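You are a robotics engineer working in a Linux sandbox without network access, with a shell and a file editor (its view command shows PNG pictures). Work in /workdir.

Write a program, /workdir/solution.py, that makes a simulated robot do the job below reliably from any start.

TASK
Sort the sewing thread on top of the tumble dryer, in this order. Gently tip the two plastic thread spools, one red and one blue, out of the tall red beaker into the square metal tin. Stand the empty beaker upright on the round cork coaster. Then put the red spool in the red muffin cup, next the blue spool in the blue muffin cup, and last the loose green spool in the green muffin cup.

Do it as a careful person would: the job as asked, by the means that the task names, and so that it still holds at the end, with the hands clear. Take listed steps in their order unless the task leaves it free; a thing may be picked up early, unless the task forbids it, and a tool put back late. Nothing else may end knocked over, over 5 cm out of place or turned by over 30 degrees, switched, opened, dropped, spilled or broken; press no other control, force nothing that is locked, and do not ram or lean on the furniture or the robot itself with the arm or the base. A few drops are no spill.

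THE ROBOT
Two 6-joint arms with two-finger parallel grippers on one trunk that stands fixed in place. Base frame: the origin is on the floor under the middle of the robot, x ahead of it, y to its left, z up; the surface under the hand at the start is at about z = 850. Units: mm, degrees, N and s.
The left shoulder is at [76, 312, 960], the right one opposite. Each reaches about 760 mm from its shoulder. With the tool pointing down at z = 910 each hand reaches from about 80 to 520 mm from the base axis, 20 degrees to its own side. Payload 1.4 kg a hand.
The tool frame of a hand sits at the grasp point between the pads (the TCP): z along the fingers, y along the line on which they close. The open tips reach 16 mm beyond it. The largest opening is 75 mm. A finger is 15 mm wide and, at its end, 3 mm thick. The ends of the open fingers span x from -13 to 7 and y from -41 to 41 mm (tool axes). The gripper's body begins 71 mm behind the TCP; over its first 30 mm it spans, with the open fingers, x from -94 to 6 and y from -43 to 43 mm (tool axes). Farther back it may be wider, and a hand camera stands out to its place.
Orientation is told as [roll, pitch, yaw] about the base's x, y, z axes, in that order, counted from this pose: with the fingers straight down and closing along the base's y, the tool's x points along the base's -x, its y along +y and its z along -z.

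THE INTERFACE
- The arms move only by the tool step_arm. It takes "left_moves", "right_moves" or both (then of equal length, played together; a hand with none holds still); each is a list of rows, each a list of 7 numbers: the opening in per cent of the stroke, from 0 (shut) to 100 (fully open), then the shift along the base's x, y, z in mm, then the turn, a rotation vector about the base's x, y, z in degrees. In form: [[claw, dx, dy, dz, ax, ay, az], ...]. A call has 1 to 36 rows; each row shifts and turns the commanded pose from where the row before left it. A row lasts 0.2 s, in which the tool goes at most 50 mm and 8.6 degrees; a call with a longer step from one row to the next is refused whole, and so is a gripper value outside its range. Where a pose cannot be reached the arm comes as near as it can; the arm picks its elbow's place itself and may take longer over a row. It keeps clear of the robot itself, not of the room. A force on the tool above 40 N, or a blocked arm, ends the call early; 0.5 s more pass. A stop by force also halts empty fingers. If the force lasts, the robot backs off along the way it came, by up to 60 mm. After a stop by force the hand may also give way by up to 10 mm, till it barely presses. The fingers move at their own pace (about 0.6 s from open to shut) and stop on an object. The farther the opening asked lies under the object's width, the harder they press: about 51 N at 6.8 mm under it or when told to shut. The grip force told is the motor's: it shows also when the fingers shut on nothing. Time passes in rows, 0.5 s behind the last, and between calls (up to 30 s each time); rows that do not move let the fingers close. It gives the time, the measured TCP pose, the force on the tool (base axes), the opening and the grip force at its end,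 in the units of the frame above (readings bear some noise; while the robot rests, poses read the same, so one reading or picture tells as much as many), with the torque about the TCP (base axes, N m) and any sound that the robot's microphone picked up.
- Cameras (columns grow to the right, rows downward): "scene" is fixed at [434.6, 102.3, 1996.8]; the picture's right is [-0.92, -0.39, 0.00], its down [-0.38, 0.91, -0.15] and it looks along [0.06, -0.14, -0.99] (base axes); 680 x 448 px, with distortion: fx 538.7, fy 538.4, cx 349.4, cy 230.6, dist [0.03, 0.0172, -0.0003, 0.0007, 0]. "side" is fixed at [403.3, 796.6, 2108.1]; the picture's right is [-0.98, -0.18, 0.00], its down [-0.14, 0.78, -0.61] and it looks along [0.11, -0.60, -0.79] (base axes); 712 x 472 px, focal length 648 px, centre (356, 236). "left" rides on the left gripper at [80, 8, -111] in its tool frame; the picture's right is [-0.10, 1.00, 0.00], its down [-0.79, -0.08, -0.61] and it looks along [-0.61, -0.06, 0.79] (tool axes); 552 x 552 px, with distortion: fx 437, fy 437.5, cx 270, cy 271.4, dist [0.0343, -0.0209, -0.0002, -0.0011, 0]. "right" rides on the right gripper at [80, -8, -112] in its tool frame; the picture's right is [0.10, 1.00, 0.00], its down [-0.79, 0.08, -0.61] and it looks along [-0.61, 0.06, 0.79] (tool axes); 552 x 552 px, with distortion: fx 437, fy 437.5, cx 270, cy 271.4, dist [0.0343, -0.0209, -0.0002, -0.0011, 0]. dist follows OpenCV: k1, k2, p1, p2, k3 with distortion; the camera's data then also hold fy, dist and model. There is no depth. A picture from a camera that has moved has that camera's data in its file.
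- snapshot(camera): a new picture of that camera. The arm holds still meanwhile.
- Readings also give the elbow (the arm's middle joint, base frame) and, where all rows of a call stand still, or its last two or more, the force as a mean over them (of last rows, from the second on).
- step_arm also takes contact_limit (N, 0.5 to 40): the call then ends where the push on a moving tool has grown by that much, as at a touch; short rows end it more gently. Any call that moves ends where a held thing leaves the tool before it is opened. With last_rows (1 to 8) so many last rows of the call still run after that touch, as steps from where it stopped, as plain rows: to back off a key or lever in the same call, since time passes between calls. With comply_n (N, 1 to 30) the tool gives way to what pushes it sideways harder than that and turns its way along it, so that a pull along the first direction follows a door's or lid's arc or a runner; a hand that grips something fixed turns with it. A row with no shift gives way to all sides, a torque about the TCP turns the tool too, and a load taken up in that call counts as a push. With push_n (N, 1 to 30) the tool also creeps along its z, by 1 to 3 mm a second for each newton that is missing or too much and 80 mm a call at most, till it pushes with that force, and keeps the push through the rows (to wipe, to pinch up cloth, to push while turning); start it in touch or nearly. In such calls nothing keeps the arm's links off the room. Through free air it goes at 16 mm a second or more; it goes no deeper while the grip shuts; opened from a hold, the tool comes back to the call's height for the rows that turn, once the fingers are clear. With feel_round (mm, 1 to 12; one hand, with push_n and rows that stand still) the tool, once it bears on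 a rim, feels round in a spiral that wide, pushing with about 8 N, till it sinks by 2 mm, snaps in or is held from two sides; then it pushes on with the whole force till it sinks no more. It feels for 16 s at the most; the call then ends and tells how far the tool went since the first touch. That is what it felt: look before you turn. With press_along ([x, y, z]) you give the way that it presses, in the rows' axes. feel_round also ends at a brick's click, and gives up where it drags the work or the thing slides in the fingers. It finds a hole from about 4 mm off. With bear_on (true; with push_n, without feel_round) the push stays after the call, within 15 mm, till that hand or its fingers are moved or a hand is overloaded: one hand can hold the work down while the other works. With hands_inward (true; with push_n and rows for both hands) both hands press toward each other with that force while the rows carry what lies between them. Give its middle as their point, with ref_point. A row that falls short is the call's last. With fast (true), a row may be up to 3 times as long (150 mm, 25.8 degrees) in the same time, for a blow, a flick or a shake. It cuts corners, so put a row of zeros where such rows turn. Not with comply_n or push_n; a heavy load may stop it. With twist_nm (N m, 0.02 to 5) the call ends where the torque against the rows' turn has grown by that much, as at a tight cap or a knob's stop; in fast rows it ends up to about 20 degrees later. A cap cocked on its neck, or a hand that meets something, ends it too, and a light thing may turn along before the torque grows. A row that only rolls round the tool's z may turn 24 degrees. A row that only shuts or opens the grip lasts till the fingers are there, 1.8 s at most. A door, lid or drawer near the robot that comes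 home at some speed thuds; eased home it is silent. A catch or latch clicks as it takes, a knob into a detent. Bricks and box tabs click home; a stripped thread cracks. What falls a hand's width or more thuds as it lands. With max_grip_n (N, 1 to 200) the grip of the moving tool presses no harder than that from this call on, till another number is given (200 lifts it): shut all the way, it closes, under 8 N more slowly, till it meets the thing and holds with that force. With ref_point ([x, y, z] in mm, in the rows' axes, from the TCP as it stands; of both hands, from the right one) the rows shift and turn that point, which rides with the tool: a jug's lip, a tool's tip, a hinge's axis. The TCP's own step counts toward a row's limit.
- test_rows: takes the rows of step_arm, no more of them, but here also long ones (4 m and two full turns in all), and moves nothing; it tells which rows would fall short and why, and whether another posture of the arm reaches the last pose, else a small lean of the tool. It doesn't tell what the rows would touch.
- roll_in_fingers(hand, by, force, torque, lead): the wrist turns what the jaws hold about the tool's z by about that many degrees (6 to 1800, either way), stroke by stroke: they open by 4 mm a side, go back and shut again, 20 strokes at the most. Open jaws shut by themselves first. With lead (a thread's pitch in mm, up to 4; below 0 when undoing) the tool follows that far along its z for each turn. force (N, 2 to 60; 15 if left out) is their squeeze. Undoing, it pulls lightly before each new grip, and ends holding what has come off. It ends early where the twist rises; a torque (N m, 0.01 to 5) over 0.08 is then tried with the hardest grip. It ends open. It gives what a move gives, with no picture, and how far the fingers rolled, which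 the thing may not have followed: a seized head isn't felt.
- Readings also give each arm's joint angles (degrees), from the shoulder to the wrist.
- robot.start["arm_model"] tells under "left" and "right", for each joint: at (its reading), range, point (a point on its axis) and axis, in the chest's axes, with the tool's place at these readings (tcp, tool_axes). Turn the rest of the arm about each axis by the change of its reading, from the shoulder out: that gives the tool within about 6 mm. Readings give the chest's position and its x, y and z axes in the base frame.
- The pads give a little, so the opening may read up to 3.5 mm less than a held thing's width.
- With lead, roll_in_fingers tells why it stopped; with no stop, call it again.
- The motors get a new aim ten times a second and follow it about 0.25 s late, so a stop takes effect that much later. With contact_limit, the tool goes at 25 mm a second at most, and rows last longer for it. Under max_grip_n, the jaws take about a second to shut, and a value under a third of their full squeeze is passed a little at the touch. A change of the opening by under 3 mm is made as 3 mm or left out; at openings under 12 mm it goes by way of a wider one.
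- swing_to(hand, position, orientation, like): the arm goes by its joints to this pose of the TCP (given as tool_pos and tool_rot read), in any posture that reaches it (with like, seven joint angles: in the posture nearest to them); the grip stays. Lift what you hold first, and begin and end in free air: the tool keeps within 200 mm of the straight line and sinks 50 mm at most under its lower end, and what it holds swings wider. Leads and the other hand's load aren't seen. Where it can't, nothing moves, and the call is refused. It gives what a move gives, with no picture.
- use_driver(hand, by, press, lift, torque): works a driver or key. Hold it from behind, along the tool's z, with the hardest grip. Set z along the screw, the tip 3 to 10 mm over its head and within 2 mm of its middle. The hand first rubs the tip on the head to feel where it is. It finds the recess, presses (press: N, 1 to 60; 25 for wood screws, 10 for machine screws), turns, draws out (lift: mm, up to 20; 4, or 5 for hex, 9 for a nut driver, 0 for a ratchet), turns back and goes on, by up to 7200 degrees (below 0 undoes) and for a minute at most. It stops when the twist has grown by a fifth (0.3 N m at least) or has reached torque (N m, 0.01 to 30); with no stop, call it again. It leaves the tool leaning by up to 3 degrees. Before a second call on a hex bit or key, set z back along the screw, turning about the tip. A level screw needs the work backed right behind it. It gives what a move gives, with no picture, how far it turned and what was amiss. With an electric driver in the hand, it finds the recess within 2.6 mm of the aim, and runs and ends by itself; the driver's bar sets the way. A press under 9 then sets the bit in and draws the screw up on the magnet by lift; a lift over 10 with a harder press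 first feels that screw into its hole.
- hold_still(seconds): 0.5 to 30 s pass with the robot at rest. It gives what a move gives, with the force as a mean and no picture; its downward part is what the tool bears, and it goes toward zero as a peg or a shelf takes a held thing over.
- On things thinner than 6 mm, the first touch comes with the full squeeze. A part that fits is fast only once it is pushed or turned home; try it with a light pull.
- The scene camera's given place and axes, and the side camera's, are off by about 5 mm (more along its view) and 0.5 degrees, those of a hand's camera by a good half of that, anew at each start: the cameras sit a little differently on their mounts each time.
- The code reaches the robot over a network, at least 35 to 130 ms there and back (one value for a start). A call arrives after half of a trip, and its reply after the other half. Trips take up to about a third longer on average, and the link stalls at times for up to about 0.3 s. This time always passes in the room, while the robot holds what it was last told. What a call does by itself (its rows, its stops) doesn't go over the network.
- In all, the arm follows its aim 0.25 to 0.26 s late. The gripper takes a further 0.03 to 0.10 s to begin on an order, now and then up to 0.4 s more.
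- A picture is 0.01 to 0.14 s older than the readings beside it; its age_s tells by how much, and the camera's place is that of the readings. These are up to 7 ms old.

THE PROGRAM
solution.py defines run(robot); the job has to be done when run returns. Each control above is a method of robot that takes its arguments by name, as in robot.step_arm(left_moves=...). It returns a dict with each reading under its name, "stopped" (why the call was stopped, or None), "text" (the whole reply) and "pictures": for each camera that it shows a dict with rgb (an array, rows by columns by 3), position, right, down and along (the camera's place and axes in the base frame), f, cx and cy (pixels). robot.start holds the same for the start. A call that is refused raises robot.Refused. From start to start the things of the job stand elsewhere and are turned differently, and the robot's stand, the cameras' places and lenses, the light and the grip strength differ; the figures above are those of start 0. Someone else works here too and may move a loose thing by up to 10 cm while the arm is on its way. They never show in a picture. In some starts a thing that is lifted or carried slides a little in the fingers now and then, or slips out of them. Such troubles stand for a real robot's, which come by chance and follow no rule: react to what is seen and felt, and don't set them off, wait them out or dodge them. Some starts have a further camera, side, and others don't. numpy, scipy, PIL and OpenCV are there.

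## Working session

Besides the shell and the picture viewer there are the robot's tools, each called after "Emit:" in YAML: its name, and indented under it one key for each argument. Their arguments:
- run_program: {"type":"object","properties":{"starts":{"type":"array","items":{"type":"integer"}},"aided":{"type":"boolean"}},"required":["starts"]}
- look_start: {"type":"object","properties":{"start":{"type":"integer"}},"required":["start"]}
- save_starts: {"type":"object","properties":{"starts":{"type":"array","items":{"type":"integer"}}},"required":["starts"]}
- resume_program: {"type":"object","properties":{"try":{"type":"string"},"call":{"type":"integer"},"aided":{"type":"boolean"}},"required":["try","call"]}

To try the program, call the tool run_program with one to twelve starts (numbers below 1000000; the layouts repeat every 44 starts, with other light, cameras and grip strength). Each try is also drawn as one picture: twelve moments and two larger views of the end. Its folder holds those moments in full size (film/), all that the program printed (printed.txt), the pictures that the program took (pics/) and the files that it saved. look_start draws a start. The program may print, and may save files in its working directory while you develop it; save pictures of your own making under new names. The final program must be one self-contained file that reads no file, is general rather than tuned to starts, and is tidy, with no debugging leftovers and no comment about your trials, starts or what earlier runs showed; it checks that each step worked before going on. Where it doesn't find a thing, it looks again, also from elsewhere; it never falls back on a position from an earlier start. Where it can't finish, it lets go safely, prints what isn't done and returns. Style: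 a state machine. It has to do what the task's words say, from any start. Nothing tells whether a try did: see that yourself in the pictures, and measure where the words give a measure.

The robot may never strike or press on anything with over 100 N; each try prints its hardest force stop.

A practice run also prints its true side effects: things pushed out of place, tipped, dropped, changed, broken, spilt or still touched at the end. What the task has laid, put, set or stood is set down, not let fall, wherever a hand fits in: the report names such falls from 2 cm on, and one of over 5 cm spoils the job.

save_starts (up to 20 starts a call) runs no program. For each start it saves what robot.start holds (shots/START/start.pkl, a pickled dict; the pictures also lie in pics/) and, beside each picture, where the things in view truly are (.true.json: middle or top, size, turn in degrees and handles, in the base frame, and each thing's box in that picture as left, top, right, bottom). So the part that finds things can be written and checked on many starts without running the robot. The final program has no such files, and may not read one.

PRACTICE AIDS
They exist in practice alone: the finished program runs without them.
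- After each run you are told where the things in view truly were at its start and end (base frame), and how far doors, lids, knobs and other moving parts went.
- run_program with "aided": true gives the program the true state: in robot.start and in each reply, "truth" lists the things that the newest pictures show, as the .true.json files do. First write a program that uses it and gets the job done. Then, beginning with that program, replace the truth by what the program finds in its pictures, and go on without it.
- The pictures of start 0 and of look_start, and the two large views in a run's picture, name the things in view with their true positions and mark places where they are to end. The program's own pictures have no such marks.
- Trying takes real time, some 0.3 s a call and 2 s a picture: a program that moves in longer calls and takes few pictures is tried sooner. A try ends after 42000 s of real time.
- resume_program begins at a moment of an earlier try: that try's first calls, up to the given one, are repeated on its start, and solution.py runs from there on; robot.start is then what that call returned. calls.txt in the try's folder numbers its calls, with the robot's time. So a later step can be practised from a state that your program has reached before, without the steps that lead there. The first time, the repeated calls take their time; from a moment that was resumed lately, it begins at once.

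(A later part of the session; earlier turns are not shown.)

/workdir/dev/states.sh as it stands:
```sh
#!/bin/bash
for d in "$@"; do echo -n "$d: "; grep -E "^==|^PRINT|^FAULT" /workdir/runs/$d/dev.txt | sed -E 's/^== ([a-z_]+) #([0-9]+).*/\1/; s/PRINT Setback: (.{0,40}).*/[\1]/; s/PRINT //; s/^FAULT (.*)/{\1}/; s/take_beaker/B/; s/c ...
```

Emit:
run_program:
  starts: [845197,100,107,624902]
  aided: true

```text
start 845197: the program ran to its end; ended at 701 s after 405 calls; force stops 0; side effects: none; picture: runs/024_start845197/film.png
truly, at the start (base frame, mm): plastic beaker middle [622.0, 213.0, 915.0], turned 152.0 degrees; square cake tin middle [540.0, 42.0, 875.0], turned 0.0 degrees; coaster middle [438.0, 237.0, 852.0], turned -96.0 degrees; thread spool middle [633.0, 207.0, 875.0], turned 160.0 degrees; silicone muffin cup middle [445.0, -117.0, 866.0], turned 60.0 degrees; thread spool middle [609.0, 219.0, 877.0], turned 159.0 degrees; silicone muffin cup middle [550.0, -128.0, 866.0], turned 0.0 degrees; thread spool middle [456.0, -264.0, 870.0], turned -49.0 degrees; silicone muffin cup middle [681.0, -212.0, 866.0], turned -77.0 degrees; tumble dryer start button middle [394.0, -275.0, 760.0], slid to -0.0 (shut 0.0, open 2.0); tumble dryer power button middle [394.0, -170.0, 760.0], slid to -0.0 (shut 0.0, open 2.0); washing machine soap drawer middle [497.0, -454.0, 770.0], slid to 0.0 (shut 0.0, open 200.0); tumble dryer water tank middle [468.0, 168.0, 768.0], slid to 0.0 (shut 0.0, open 200.0); tumble dryer program dial middle [386.0, -15.0, 776.0], turned to -0.0 degrees (shut 0.0, open 315.0); gym towel middle [640.0, -510.0, 856.0], its own corners [[852.0, -587.0, 853.0], [852.0, -580.0, 859.0], [431.0, -580.0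, 859.0], [431.0, -584.0, 853.0]], 52% lying open; linen napkin middle [571.0, 521.0, 914.0], its own corners [[413.0, 344.0, 916.0], [736.0, 365.0, 915.0], [722.0, 687.0, 917.0], [399.0, 667.0, 915.0]], 100% lying open
truly, at the end (base frame, mm): plastic beaker middle [438.0, 235.0, 920.0], turned 170.0 degrees; square cake tin middle [540.0, 44.0, 875.0], turned 0.0 degrees; coaster middle [438.0, 237.0, 852.0], turned -96.0 degrees; thread spool middle [445.0, -117.0, 872.0], turned -156.0 degrees; silicone muffin cup middle [445.0, -117.0, 866.0], turned 60.0 degrees; thread spool middle [507.0, -30.0, 868.0], turned 92.0 degrees; silicone muffin cup middle [550.0, -128.0, 866.0], turned 0.0 degrees; thread spool middle [456.0, -264.0, 870.0], turned -49.0 degrees; silicone muffin cup middle [681.0, -212.0, 866.0], turned -77.0 degrees; tumble dryer power button middle [394.0, -170.0, 760.0], slid to -0.0 (shut 0.0, open 2.0); tumble dryer water tank middle [468.0, 168.0, 768.0], slid to 0.0 (shut 0.0, open 200.0); washing machine soap drawer middle [497.0, -454.0, 770.0], slid to 0.0 (shut 0.0, open 200.0); linen napkin middle [571.0, 521.0, 914.0], its own corners [[413.0, 344.0, 916.0], [736.0, 365.0, 915.0], [722.0, 687.0, 917.0], [399.0, 667.0, 915.0]], 100% lying open; tumble dryer program dial middle [386.0, -15.0, 776.0], turned to -0.0 degrees (shut 0.0, open 315.0)
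truly, parts that move: tumble dryer start button slides from 0 (shut) to 2 (open) mm: -0 at the start, -0 to -0 on the way, -0 at the end; tumble dryer power button slides from 0 (shut) to 2 (open) mm: -0 at the start, -0 to -0 on the way, -0 at the end; washing machine soap drawer slides from 0 (shut) to 200 (open) mm: 0 at the start, 0 to 0 on the way, 0 at the end; tumble dryer water tank slides from 0 (shut) to 200 (open) mm: 0 at the start, 0 to 0 on the way, 0 at the end; tumble dryer program dial turns from 0 (shut) to 315 (open) degrees: -0 at the start, -0 to -0 on the way, -0 at the end; laundry cabinet right drawer slides from 0 (shut) to 370 (open) mm: 0 at the start, 0 to 0 on the way, 0 at the end; washing machine program dial turns from 0 (shut) to 315 (open) degrees: -0 at the start, -0 to -0 on the way, -0 at the end; tumble dryer door turns from 0 (shut) to 130 (open) degrees: 0 at the start, 0 to 0 on the way, 0 at the end
Setback: the fingers missed the red spool
Setback: the fingers missed the red spool
Setback: the fingers missed the red spool
Setback: the fingers missed the red spool
Setback: the fingers missed the red spool
Setback: the fingers missed the red spool
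Setback: the fingers missed the red spool
Setback: the fingers missed the red spool
Setback: the fingers missed the blue spool
Setback: the fingers missed the blue spool
Setback: the fingers missed the blue spool
Setback: the fingers missed the blue spool
Setback: the fingers missed the blue spool
Setback: the fingers missed the blue spool
Setback: the fingers missed the blue spool
Not done: the blue spool is not in its cup; the green spool is not in its cup.
calls 405 robot time 700.7 real 2472 cpu 117

start 100: the program ran to its end; ended at 260 s after 149 calls; force stops 0; side effects: none; picture: runs/024_start100/film.png
truly, at the start (base frame, mm): plastic beaker middle [649.0, 200.0, 915.0], turned 163.0 degrees; square cake tin middle [560.0, 11.0, 875.0], turned 1.0 degrees; coaster middle [475.0, 222.0, 852.0], turned 142.0 degrees; thread spool middle [661.0, 197.0, 875.0], turned 171.0 degrees; silicone muffin cup middle [468.0, -156.0, 866.0], turned -106.0 degrees; thread spool middle [635.0, 205.0, 877.0], turned 170.0 degrees; silicone muffin cup middle [572.0, -151.0, 866.0], turned -49.0 degrees; thread spool middle [408.0, -248.0, 870.0], turned 6.0 degrees; silicone muffin cup middle [715.0, -217.0, 866.0], turned 135.0 degrees; tumble dryer water tank middle [418.0, 218.0, 768.0], slid to 0.0 (shut 0.0, open 200.0); tumble dryer start button middle [344.0, -225.0, 760.0], slid to -0.0 (shut 0.0, open 2.0); washing machine soap drawer middle [447.0, -404.0, 770.0], slid to 0.0 (shut 0.0, open 200.0); tumble dryer power button middle [344.0, -120.0, 760.0], slid to -0.0 (shut 0.0, open 2.0); tumble dryer program dial middle [336.0, 35.0, 776.0], turned to -0.0 degrees (shut 0.0, open 315.0); gym towel middle [590.0, -460.0, 856.0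], its own corners [[802.0, -537.0, 853.0], [802.0, -530.0, 859.0], [381.0, -530.0, 859.0], [381.0, -534.0, 853.0]], 52% lying open; linen napkin middle [521.0, 571.0, 914.0], its own corners [[363.0, 394.0, 916.0], [686.0, 415.0, 915.0], [672.0, 737.0, 917.0], [349.0, 717.0, 915.0]], 100% lying open
truly, at the end (base frame, mm): plastic beaker middle [479.0, 222.0, 920.0], turned 151.0 degrees; square cake tin middle [560.0, 11.0, 875.0], turned 1.0 degrees; coaster middle [475.0, 222.0, 852.0], turned 142.0 degrees; thread spool middle [468.0, -156.0, 872.0], turned -51.0 degrees; silicone muffin cup middle [468.0, -156.0, 866.0], turned -106.0 degrees; thread spool middle [539.0, -195.0, 872.0], turned -41.0 degrees; silicone muffin cup middle [539.0, -195.0, 866.0], turned -48.0 degrees; thread spool middle [710.0, -222.0, 879.0], turned -4.0 degrees; silicone muffin cup middle [715.0, -217.0, 866.0], turned 135.0 degrees; tumble dryer water tank middle [418.0, 218.0, 768.0], slid to 0.0 (shut 0.0, open 200.0); washing machine soap drawer middle [447.0, -404.0, 770.0], slid to 0.0 (shut 0.0, open 200.0); tumble dryer program dial middle [336.0, 35.0, 776.0], turned to -0.0 degrees (shut 0.0, open 315.0); linen napkin middle [521.0, 571.0, 914.0], its own corners [[363.0, 394.0, 916.0], [686.0, 415.0, 915.0], [672.0, 737.0, 917.0], [349.0, 717.0, 915.0]], 100% lying open; gym towel middle [590.0, -460.0, 856.0], its own corners [[802.0, -537.0, 853.0], [802.0, -530.0, 859.0], [381.0, -530.0, 859.0], [381.0, -534.0, 853.0]], 52% lying open
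truly, parts that move: tumble dryer water tank slides from 0 (shut) to 200 (open) mm: 0 at the start, 0 to 0 on the way, 0 at the end; tumble dryer start button slides from 0 (shut) to 2 (open) mm: -0 at the start, -0 to -0 on the way, -0 at the end; washing machine soap drawer slides from 0 (shut) to 200 (open) mm: 0 at the start, 0 to 0 on the way, 0 at the end; tumble dryer power button slides from 0 (shut) to 2 (open) mm: -0 at the start, -0 to -0 on the way, -0 at the end; tumble dryer program dial turns from 0 (shut) to 315 (open) degrees: -0 at the start, -0 to -0 on the way, -0 at the end
Done.
calls 149 robot time 259.6 real 985 cpu 45

start 107: the program ran to its end; ended at 258 s after 140 calls; force stops 0; side effects: none; picture: runs/024_start107/film.png
truly, at the start (base frame, mm): plastic beaker middle [699.0, 281.0, 915.0], turned 159.0 degrees; square cake tin middle [601.0, 37.0, 875.0], turned -7.0 degrees; coaster middle [476.0, 234.0, 852.0], turned -2.0 degrees; thread spool middle [711.0, 277.0, 875.0], turned 167.0 degrees; silicone muffin cup middle [498.0, -129.0, 866.0], turned -18.0 degrees; silicone muffin cup middle [600.0, -143.0, 866.0], turned -7.0 degrees; thread spool middle [529.0, -213.0, 870.0], turned 15.0 degrees; silicone muffin cup middle [790.0, -211.0, 866.0], turned 117.0 degrees; tumble dryer start button middle [344.0, -225.0, 760.0], slid to -0.0 (shut 0.0, open 2.0); washing machine soap drawer middle [447.0, -404.0, 770.0], slid to 0.0 (shut 0.0, open 200.0); gym towel middle [590.0, -460.0, 856.0], its own corners [[802.0, -537.0, 853.0], [802.0, -530.0, 859.0], [381.0, -530.0, 859.0], [381.0, -534.0, 853.0]], 52% lying open; linen napkin middle [521.0, 571.0, 914.0], its own corners [[363.0,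 394.0, 916.0], [686.0, 415.0, 915.0], [672.0, 737.0, 917.0], [349.0, 717.0, 915.0]], 100% lying open; laundry cabinet right drawer middle [504.0, 597.0, 778.0], slid to 0.0 (shut 0.0, open 370.0); washing machine program dial middle [356.0, -585.0, 776.0], turned to -0.0 degrees (shut 0.0, open 315.0); tumble dryer water tank middle [418.0, 218.0, 768.0], slid to 0.0 (shut 0.0, open 200.0); tumble dryer program dial middle [336.0, 35.0, 776.0], turned to -0.0 degrees (shut 0.0, open 315.0)
truly, at the end (base frame, mm): plastic beaker middle [473.0, 235.0, 920.0], turned 131.0 degrees; square cake tin middle [601.0, 37.0, 875.0], turned -7.0 degrees; coaster middle [476.0, 234.0, 852.0], turned -2.0 degrees; thread spool middle [496.0, -129.0, 876.0], turned 40.0 degrees; silicone muffin cup middle [498.0, -129.0, 866.0], turned -19.0 degrees; thread spool middle [600.0, -143.0, 873.0], turned -102.0 degrees; silicone muffin cup middle [600.0, -143.0, 866.0], turned -7.0 degrees; thread spool middle [788.0, -208.0, 875.0], turned 29.0 degrees; silicone muffin cup middle [790.0, -211.0, 866.0], turned 117.0 degrees; tumble dryer water tank middle [418.0, 218.0, 768.0], slid to 0.0 (shut 0.0, open 200.0); washing machine soap drawer middle [447.0, -404.0, 770.0], slid to 0.0 (shut 0.0, open 200.0); linen napkin middle [521.0, 571.0, 914.0], its own corners [[363.0, 394.0, 916.0], [686.0, 415.0, 915.0], [672.0, 737.0, 917.0], [349.0, 717.0, 915.0]], 100% lying open; tumble dryer program dial middle [336.0, 35.0, 776.0], turned to -0.0 degrees (shut 0.0, open 315.0); gym towel middle [590.0, -460.0, 856.0], its own corners [[802.0, -537.0, 853.0], [802.0, -530.0, 859.0], [381.0, -530.0, 859.0], [381.0, -534.0, 853.0]], 52% lying open; washing machine program dial middle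 [356.0, -585.0, 776.0], turned to -0.0 degrees (shut 0.0, open 315.0)
truly, parts that move: tumble dryer start button slides from 0 (shut) to 2 (open) mm: -0 at the start, -0 to -0 on the way, -0 at the end; washing machine soap drawer slides from 0 (shut) to 200 (open) mm: 0 at the start, 0 to 0 on the way, 0 at the end; laundry cabinet right drawer slides from 0 (shut) to 370 (open) mm: 0 at the start, 0 to 0 on the way, 0 at the end; washing machine program dial turns from 0 (shut) to 315 (open) degrees: -0 at the start, -0 to -0 on the way, -0 at the end; tumble dryer water tank slides from 0 (shut) to 200 (open) mm: 0 at the start, 0 to 0 on the way, 0 at the end; tumble dryer program dial turns from 0 (shut) to 315 (open) degrees: -0 at the start, -0 to -0 on the way, -0 at the end; iron heat dial turns from 0 (shut) to 270 (open) degrees: 0 at the start, 0 to 0 on the way, 0 at the end
Done.
calls 140 robot time 257.3 real 997 cpu 43

start 624902: the program ran to its end; ended at 207 s after 123 calls; force stops 0; side effects: none; picture: runs/024_start624902/film.png
truly, at the start (base frame, mm): plastic beaker middle [522.0, 131.0, 915.0], turned 31.0 degrees; square cake tin middle [502.0, -42.0, 875.0], turned -91.0 degrees; coaster middle [386.0, 120.0, 852.0], turned 0.0 degrees; thread spool middle [511.0, 124.0, 875.0], turned 25.0 degrees; silicone muffin cup middle [376.0, -240.0, 866.0], turned 0.0 degrees; thread spool middle [534.0, 137.0, 878.0], turned 26.0 degrees; silicone muffin cup middle [497.0, -235.0, 866.0], turned 110.0 degrees; thread spool middle [451.0, -324.0, 870.0], turned 151.0 degrees; silicone muffin cup middle [600.0, -293.0, 866.0], turned -34.0 degrees; tumble dryer start button middle [344.0, -325.0, 760.0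], slid to -0.0 (shut 0.0, open 2.0); tumble dryer power button middle [344.0, -220.0, 760.0], slid to -0.0 (shut 0.0, open 2.0); tumble dryer program dial middle [336.0, -65.0, 776.0], turned to -0.0 degrees (shut 0.0, open 315.0); washing machine soap drawer middle [447.0, -504.0, 770.0], slid to 0.0 (shut 0.0, open 200.0); linen napkin middle [521.0, 471.0, 914.0], its own corners [[363.0, 294.0, 916.0], [686.0, 315.0, 915.0], [672.0, 637.0, 917.0], [349.0, 617.0, 915.0]], 100% lying open; laundry cabinet right drawer middle [504.0, 497.0, 778.0], slid to 0.0 (shut 0.0, open 370.0); gym towel middle [590.0, -560.0, 856.0], its own corners [[802.0, -637.0, 853.0], [802.0, -630.0, 859.0], [381.0, -630.0, 859.0], [381.0, -634.0, 853.0]], 52% lying open
truly, at the end (base frame, mm): plastic beaker middle [381.0, 123.0, 920.0], turned 3.0 degrees; square cake tin middle [502.0, -42.0, 875.0], turned -91.0 degrees; coaster middle [386.0, 120.0, 852.0], turned 0.0 degrees; thread spool middle [376.0, -241.0, 872.0], turned -95.0 degrees; silicone muffin cup middle [376.0, -240.0, 866.0], turned 0.0 degrees; thread spool middle [496.0, -235.0, 874.0], turned -37.0 degrees; silicone muffin cup middle [497.0, -235.0, 866.0], turned 110.0 degrees; thread spool middle [605.0, -289.0, 875.0], turned 126.0 degrees; silicone muffin cup middle [600.0, -293.0, 866.0], turned -34.0 degrees; linen napkin middle [521.0, 471.0, 914.0], its own corners [[363.0, 294.0, 916.0], [686.0, 315.0, 915.0], [672.0, 637.0, 917.0], [349.0, 617.0, 915.0]], 100% lying open; tumble dryer water tank middle [418.0, 118.0, 768.0], slid to 0.0 (shut 0.0, open 200.0); tumble dryer program dial middle [336.0, -65.0, 776.0], turned to -0.0 degrees (shut 0.0, open 315.0); washing machine soap drawer middle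 [447.0, -504.0, 770.0], slid to 0.0 (shut 0.0, open 200.0); laundry cabinet right drawer middle [504.0, 497.0, 778.0], slid to 0.0 (shut 0.0, open 370.0); gym towel middle [590.0, -560.0, 856.0], its own corners [[802.0, -637.0, 853.0], [802.0, -630.0, 859.0], [381.0, -630.0, 859.0], [381.0, -634.0, 853.0]], 52% lying open
truly, parts that move: tumble dryer start button slides from 0 (shut) to 2 (open) mm: -0 at the start, -0 to -0 on the way, -0 at the end; tumble dryer power button slides from 0 (shut) to 2 (open) mm: -0 at the start, -0 to -0 on the way, -0 at the end; tumble dryer program dial turns from 0 (shut) to 315 (open) degrees: -0 at the start, -0 to -0 on the way, -0 at the end; washing machine soap drawer slides from 0 (shut) to 200 (open) mm: 0 at the start, 0 to 0 on the way, 0 at the end; laundry cabinet right drawer slides from 0 (shut) to 370 (open) mm: 0 at the start, 0 to 0 on the way, 0 at the end; tumble dryer water tank slides from 0 (shut) to 200 (open) mm: 0 at the start, 0 to 0 on the way, 0 at the end; washing machine program dial turns from 0 (shut) to 315 (open) degrees: -0 at the start, -0 to -0 on the way, -0 at the end
Done.
calls 123 robot time 206.3 real 807 cpu 29
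```

```bash
cd /workdir/dev; ./states.sh 024_start100 024_start107 024_start624902 024_start845197 | cut -c1-400; for s in 100 107 624902; do echo "-- $s"; grep -E "close gap|leave|FAULT|   at|STOP|true cup|bc\+" ../runs/024_start$s/dev.txt | cut -c1-130; done
```

```text
024_start100: BPkStFtFtpctpctpc.Done.
024_start107: BPkStpctFtpctpc.Done.
024_start624902: BPkStpctpctpc.Done.
024_start845197: BPkStFtFt[the fingers missed the red spool]!t[the fingers missed the red spool]!t[the fingers missed the red spool]!t[the fingers missed the red spool]!t[the fingers missed the red spool]!t[the fingers missed the red spool]!t[the fingers missed the red spool]!t[the fingers missed the red spool]!tpct[the fingers missed the blue spool]!t[the fingers missed the blue spool]!t[the fing
-- 100
  #18 close gap 68.1 force 23.7
      true cup [ 539 -195  866] yaw -48.0 tilt 0
  #75 close gap 39.9 force 12.3
  leave 40.0 3 [45.9, 45.9, 63.9]
  #91 right: rcF gc tin bs gs bc+55[ 540 -195    0]  
  #103 close gap 23.1 force 13.2
  leave 27.8 3 [34.2, 34.2, 52.2]
  #125 close gap 26.4 force 9.3
  leave 27.8 3 [33.3, 33.3, 51.3]
-- 107
  #8 right: rc+3[ 495 -128    0] bc+3[ 597 -141    0] gc tin jump [-4.4 -0.2  4.1] 
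  #18 close gap 67.2 force 22.5
  #56 close gap 23.3 force 14.3
  leave 27.8 3 [34.3, 34.3, 52.3]
  #95 close gap 23.4 force 10.7
  leave 27.8 3 [33.4, 33.4, 51.4]
  #121 close gap 27.0 force 13.7
  leave 27.8 3 [34.1, 34.1, 52.0]
-- 624902
  #7 left: bea+3[523 128   0] bc+3[ 496 -236    0] coa+4[387 120   0] tin+5[504 -42  -1] jump [ 0.5  0.3 -6.4] 
  #19 close gap 68.6 force 22.9
  #56 close gap 23.3 force 11.7
  leave 27.8 3 [33.3, 33.3, 51.4]
  #78 close gap 23.4 force 11.2
  leave 27.8 3 [33.3, 33.3, 51.4]
  #104 close gap 26.1 force 9.3
  leave 27.8 3 [33.7, 33.7, 51.7]
```

```bash
cd /workdir/dev; grep -E "close gap|leave| in\(" ../runs/024_start845197/dev.txt | cut -c1-135 | tail -n +4 | head -36; grep -n -m1 -B12 "fingers missed" ../runs/024_start845197/dev.txt | cut -c1-150
```

```text
  #54 in(5) [567.4 -69.6 889.2] head 4 pitch 62 lean 0 gap 38 room 0.0 merit 12.0 miss [-1.4  0.5 -0.1]
  #65 in(5) [524.8   0.4 885.2] head -7 pitch 54 lean 0 gap 38 room 0.0 merit 13.9 miss [ 1.6 -0.9  1.4]
  #78 in(7) [568.2  -4.8 878.1] head 11 pitch 55 lean -10 gap 54 room 4.5 merit 4.1 miss [-1.   0.   2.3]
  #79 close gap 42.9 force 13.1
  #99 in(3) [567.6  -3.8 878.1] head 11 pitch 55 lean -10 gap 54 room 4.5 merit 4.1 miss [-0.2 -1.7  0.4]
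  #100 close gap 43.2 force 13.2
  #122 in(5) [567.4  -4.  878.1] head 12 pitch 55 lean -10 gap 54 room 4.5 merit 4.1 miss [-0.7 -0.7 -1.2]
  #123 close gap 42.9 force 13.2
  #146 in(6) [567.   -2.4 878.1] head 10 pitch 55 lean -10 gap 54 room 4.5 merit 4.2 miss [-0.1 -0.3 -1.4]
  #147 close gap 42.9 force 11.9
  #167 in(5) [564.4  -1.9 878.1] head 10 pitch 55 lean -10 gap 54 room 4.5 merit 4.1 miss [-1.2 -1.1  0.1]
  #168 close gap 42.9 force 13.5
  #190 in(7) [565.2  -0.3 878.1] head 12 pitch 55 lean -10 gap 54 room 4.5 merit 4.1 miss [ 0.9  1.3 -1.6]
  #191 close gap 42.9 force 12.7
  #211 in(5) [564.6   0.3 878.1] head 12 pitch 55 lean -10 gap 54 room 4.5 merit 4.1 miss [-0.2 -1.2 -1.3]
  #212 close gap 42.9 force 13.8
  #231 in(4) [565.    2.2 878.1] head 15 pitch 55 lean -10 gap 54 room 4.5 merit 4.1 miss [-0.2  0.  -0.9]
  #232 close gap 43.2 force 13.0
  #252 in(3) [565.3   5.  873.2] head 27 pitch 56 lean 0 gap 54 room 4.0 merit 4.2 miss [-0.3  0.1  0.3]
  #253 close gap 39.7 force 14.5
  #260 in(3) [ 449.1 -117.2  899. ] head 25 pitch 54 lean 0 gap None room 2.9 merit -8.7 miss [-1.2 -0.6 -0. ]
  leave 40.0 3 [45.5, 45.5, 63.5]
  #274 in(3) [513.5 -33.4 878.1] head 52 pitch 74 lean -10 gap 54 room 4.6 merit 4.8 miss [-0.2 -1.5  0. ]
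  #275 close gap 42.3 force 9.9
  #297 in(7) [512.3 -31.3 878.1] head 53 pitch 74 lean -10 gap 54 room 4.6 merit 4.8 miss [ 0.  -0.9 -2.1]
  #298 close gap 42.6 force 13.0
  #320 in(7) [512.5 -31.  878.1] head 54 pitch 74 lean -10 gap 54 room 4.6 merit 4.8 miss [-0.1 -0.  -1.9]
  #321 close gap 42.9 force 12.3
  #341 in(5) [513.2 -31.  878.1] head 55 pitch 74 lean -10 gap 54 room 4.6 merit 4.8 miss [-0.9  0.2 -0.9]
  #342 close gap 42.6 force 12.4
  #361 in(4) [511.  -30.9 878.1] head 54 pitch 74 lean -10 gap 54 room 4.6 merit 4.7 miss [-0.4 -0.5  0.1]
  #362 close gap 42.3 force 13.0
  #382 in(5) [510.9 -31.4 878.1] head 53 pitch 74 lean -10 gap 54 room 4.6 merit 4.8 miss [ 0.1  0.4 -1.6]
  #383 close gap 42.6 force 12.5
  #403 in(5) [511.4 -30.1 878.1] head 53 pitch 74 lean -10 gap 54 room 4.6 merit 4.4 miss [-0.9 -0.4 -1.1]
  #404 close gap 42.6 force 12.7
50-== take_spool #56 t=113.5
51-  #58 right: bc gc tin rs+7[543 -19 115] bs jump [ 1.  -1.7  0.6] 
52-== free_spool #58 t=116.2
53-  #60 right: bc gc tin rs bs  
54-  #65 in(5) [524.8   0.4 885.2] head -7 pitch 54 lean 0 gap 38 room 0.0 merit 13.9 miss [ 1.6 -0.9  1.4]
55-      true spool [560  -8 868] yaw -153.0 tilt 90
56-      true spool [567  -5 868] yaw -153.0 tilt 90
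57-== take_spool #67 t=140.8
58-  #69 right: bc gc tin rs+15[571  -5 115] bs  
59-  #71 right: tin rs bs jump [ 1.2 -1.7  0.3] 
60-  #78 in(7) [568.2  -4.8 878.1] head 11 pitch 55 lean -10 gap 54 room 4.5 merit 4.1 miss [-1.   0.   2.3]
61-  #79 close gap 42.9 force 13.1
62:PRINT Setback: the fingers missed the red spool
```

```bash
cd /workdir; ls; wc -l src/*.py; grep -n "HELD_WIDTHS" -r src | head; grep -n "def spool_grips" -A60 src/p6*.py
```

```text
__pycache__
dev
pics
runs
shots
solution.py
src
start0
   183 src/p1_geometry.py
   146 src/p2_models.py
   198 src/p3_vision.py
   384 src/p4_scene.py
   141 src/p5_arm.py
   413 src/p6_planner.py
   518 src/p7_job.py
  1983 total
src/p7_job.py:8:HELD_WIDTHS = {"beaker": [(56.0, 74.0)], "spool": [(18.0, 29.5), (34.0, 42.0)]}
src/p7_job.py:188:        return any(low < arm.gap < high for low, high in HELD_WIDTHS[thing.kind])
270:    def spool_grips(self, arm, spool, cup):
271-        """Yields grips on a spool, best first, rated also by how low they can let it go in a cup."""
272-        pose, yaw = self.scene.pose(spool), self.scene.belief[spool.name][2]
273-        floor = moved(pose, SKETCH["spool"])[:, 2].min()
274-        inward = 8 * unit((origin(self.scene.pose(self.scene.tin)) - origin(pose)) * [1, 1, 0])
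275-        inward *= self.scene.in_tin(spool)
276-        lengthwise = np.array([1.0, 0.0, 0.0]) if spool.lying else UP
277-
278-        def tool(heading, pitch, slide, skew=0.0, lean=0.0, side=0.0):
279-            return (shift(origin(pose)) @ turn(2, heading) @ shift(np.multiply.outer(slide, lengthwise)) @ turn(2, skew)
280-                    @ turn(0, lean) @ aim(0.0, pitch) @ shift(0.0, side, -GRIP_DEPTH))
281-
282-        def grips(width, gap, headings, pitches, slides, skews=(0,), leans=(0,), sides=(0,)):
283-            outlooks = np.array([[self.outlook(arm, cup, seated(inverse(tool(headings[0], pitch, slide)) @ pose), width)
284-                                  for slide in slides] for pitch in pitches])
285-            heading, skew, lean, side, i, j = grid(headings, skews, leans, sides, range(len(pitches)), range(len(slides)))
286-            poses = tool(heading, np.array(pitches)[i], np.array(slides)[j], skew, lean, side)
287-            between = np.array(grid([-7.0, 7.0], np.linspace(-gap / 2, gap / 2, 11), [16.0])).T
288-            rise = np.maximum(floor + 2.0 - moved(poses, between * [1, 1 + 6 / gap, 1])[..., 2].min(-1), 0.0)
289-            poses = shift(rise[:, None] * UP) @ poses
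290-            shallow = rise * (1.0 if width == thick else 0.5)
291-            merit = (outlooks[i, j] - 0.05 * np.abs(lean) - 0.08 * np.abs(skew) - 0.1 * np.abs(side) - 0.15 * shallow
292-                     - 0.5 * np.maximum(shallow - 4, 0) - 0.06 * np.abs(np.array(slides)[j]))
293-            usable = (self.room_at(moved(poses, between), 0.0, [spool]).min(-1) > 0) & (shallow < 8) & np.isfinite(merit)
294-            return self.moves(arm, poses[usable], merit[usable], hand_balls(gap), -0.5, enough=6.0, gap=gap,
295-                              entries=lambda at: [[far + inward, near] for far, near in steep_entries(at, 48.0, 22.0)])
296-
297-        thick, long = 2 * SPOOL_FLANGE, 2 * SPOOL_HALF
298-        if spool.lying:
299-            pitches, slides, lengthways = np.arange(42, 92, 7), (-6, 0, 6), (yaw, yaw + 180)
300-            kinds = [grips(thick, thick + 18, lengthways, pitches, slides, (-24, -12, 0, 12, 24), (-10, 0, 10), (-4, 0, 4)),
301-                     grips(thick, thick + 8, lengthways, pitches, slides, (-20, -10, 0, 10, 20), (-20, -10, 0, 10, 20),
302-                           (-6, -4, -2, 0, 2, 4, 6)),
303-                     grips(long, long + 14, (yaw + 90, yaw - 90), pitches, (0,), (-16, -8, 0, 8, 16), (-10, 0, 10), (-3, 0, 3))]
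304-        else:
305-            headings = bearing(arm.hand, origin(pose)) + np.arange(-90, 91, 15)
306-            kinds = [grips(thick, gap, headings, np.arange(36, 91, 9), (1, 6, 11)) for gap in (thick + 22, thick + 10)]
307-        return merge(*kinds, key=lambda move: -move.merit)
308-
309-    def outlook(self, arm, cup, hold, width):
310-        """The merit of the best drop into a cup with a given hold; remembered while the cup stays."""
311-        spot, known = self.outlooks.get(cup, (np.inf, {}))
312-        if norm(self.scene.spot(cup) - spot) > 8:
313-            spot, known = self.outlooks[cup] = self.scene.spot(cup), {}
314-        key = (*origin(hold).round(), *np.round(20 * hold[:3, 2] * np.sign(hold[:3, 2] @ [0.1, 1, 1])))
315-        if key not in known:
316-            known[key] = next((move.merit for move in self.cup_drops(arm, cup, hold, width, rough=True)), -np.inf)
317-        return known[key]
318-
319-    def cup_drops(self, arm, cup, hold, width, rough=False):
320-        """Poses that hold a spool just above a cup's floor; it may touch the wall, but the opening fingers not."""
321-        floor = origin(self.scene.pose(cup)) + CUP_FLOOR * UP
322-        heading, pitch, roll = grid(bearing(arm.hand, floor) + np.array([0] if rough else [-30, -15, 0, 15, 30]),
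323-                                    np.arange(0, 85, 6), np.arange(-60, 61, 30 if rough else 15))
324-        turned = aim(heading, pitch, roll)
325-        skin = moved(turned @ hold, SKIN["spool"])
326-        middle = origin(turned @ hold)
327-        low = np.average(skin, 1, np.broadcast_to(np.exp(-skin[..., 2:] / 12), skin.shape))
328-        anchor = np.c_[(middle + low)[:, :2] / 2, skin[..., 2].min(-1)]
329-        which, height, short = grid(np.arange(len(turned)), [5, 8, 11, 14, 18, 22, 28, 34, 40], [0, 4, 9, 15])
330-        back = unit((arm_foot(arm.hand) - floor) * [1, 1, 0])
```

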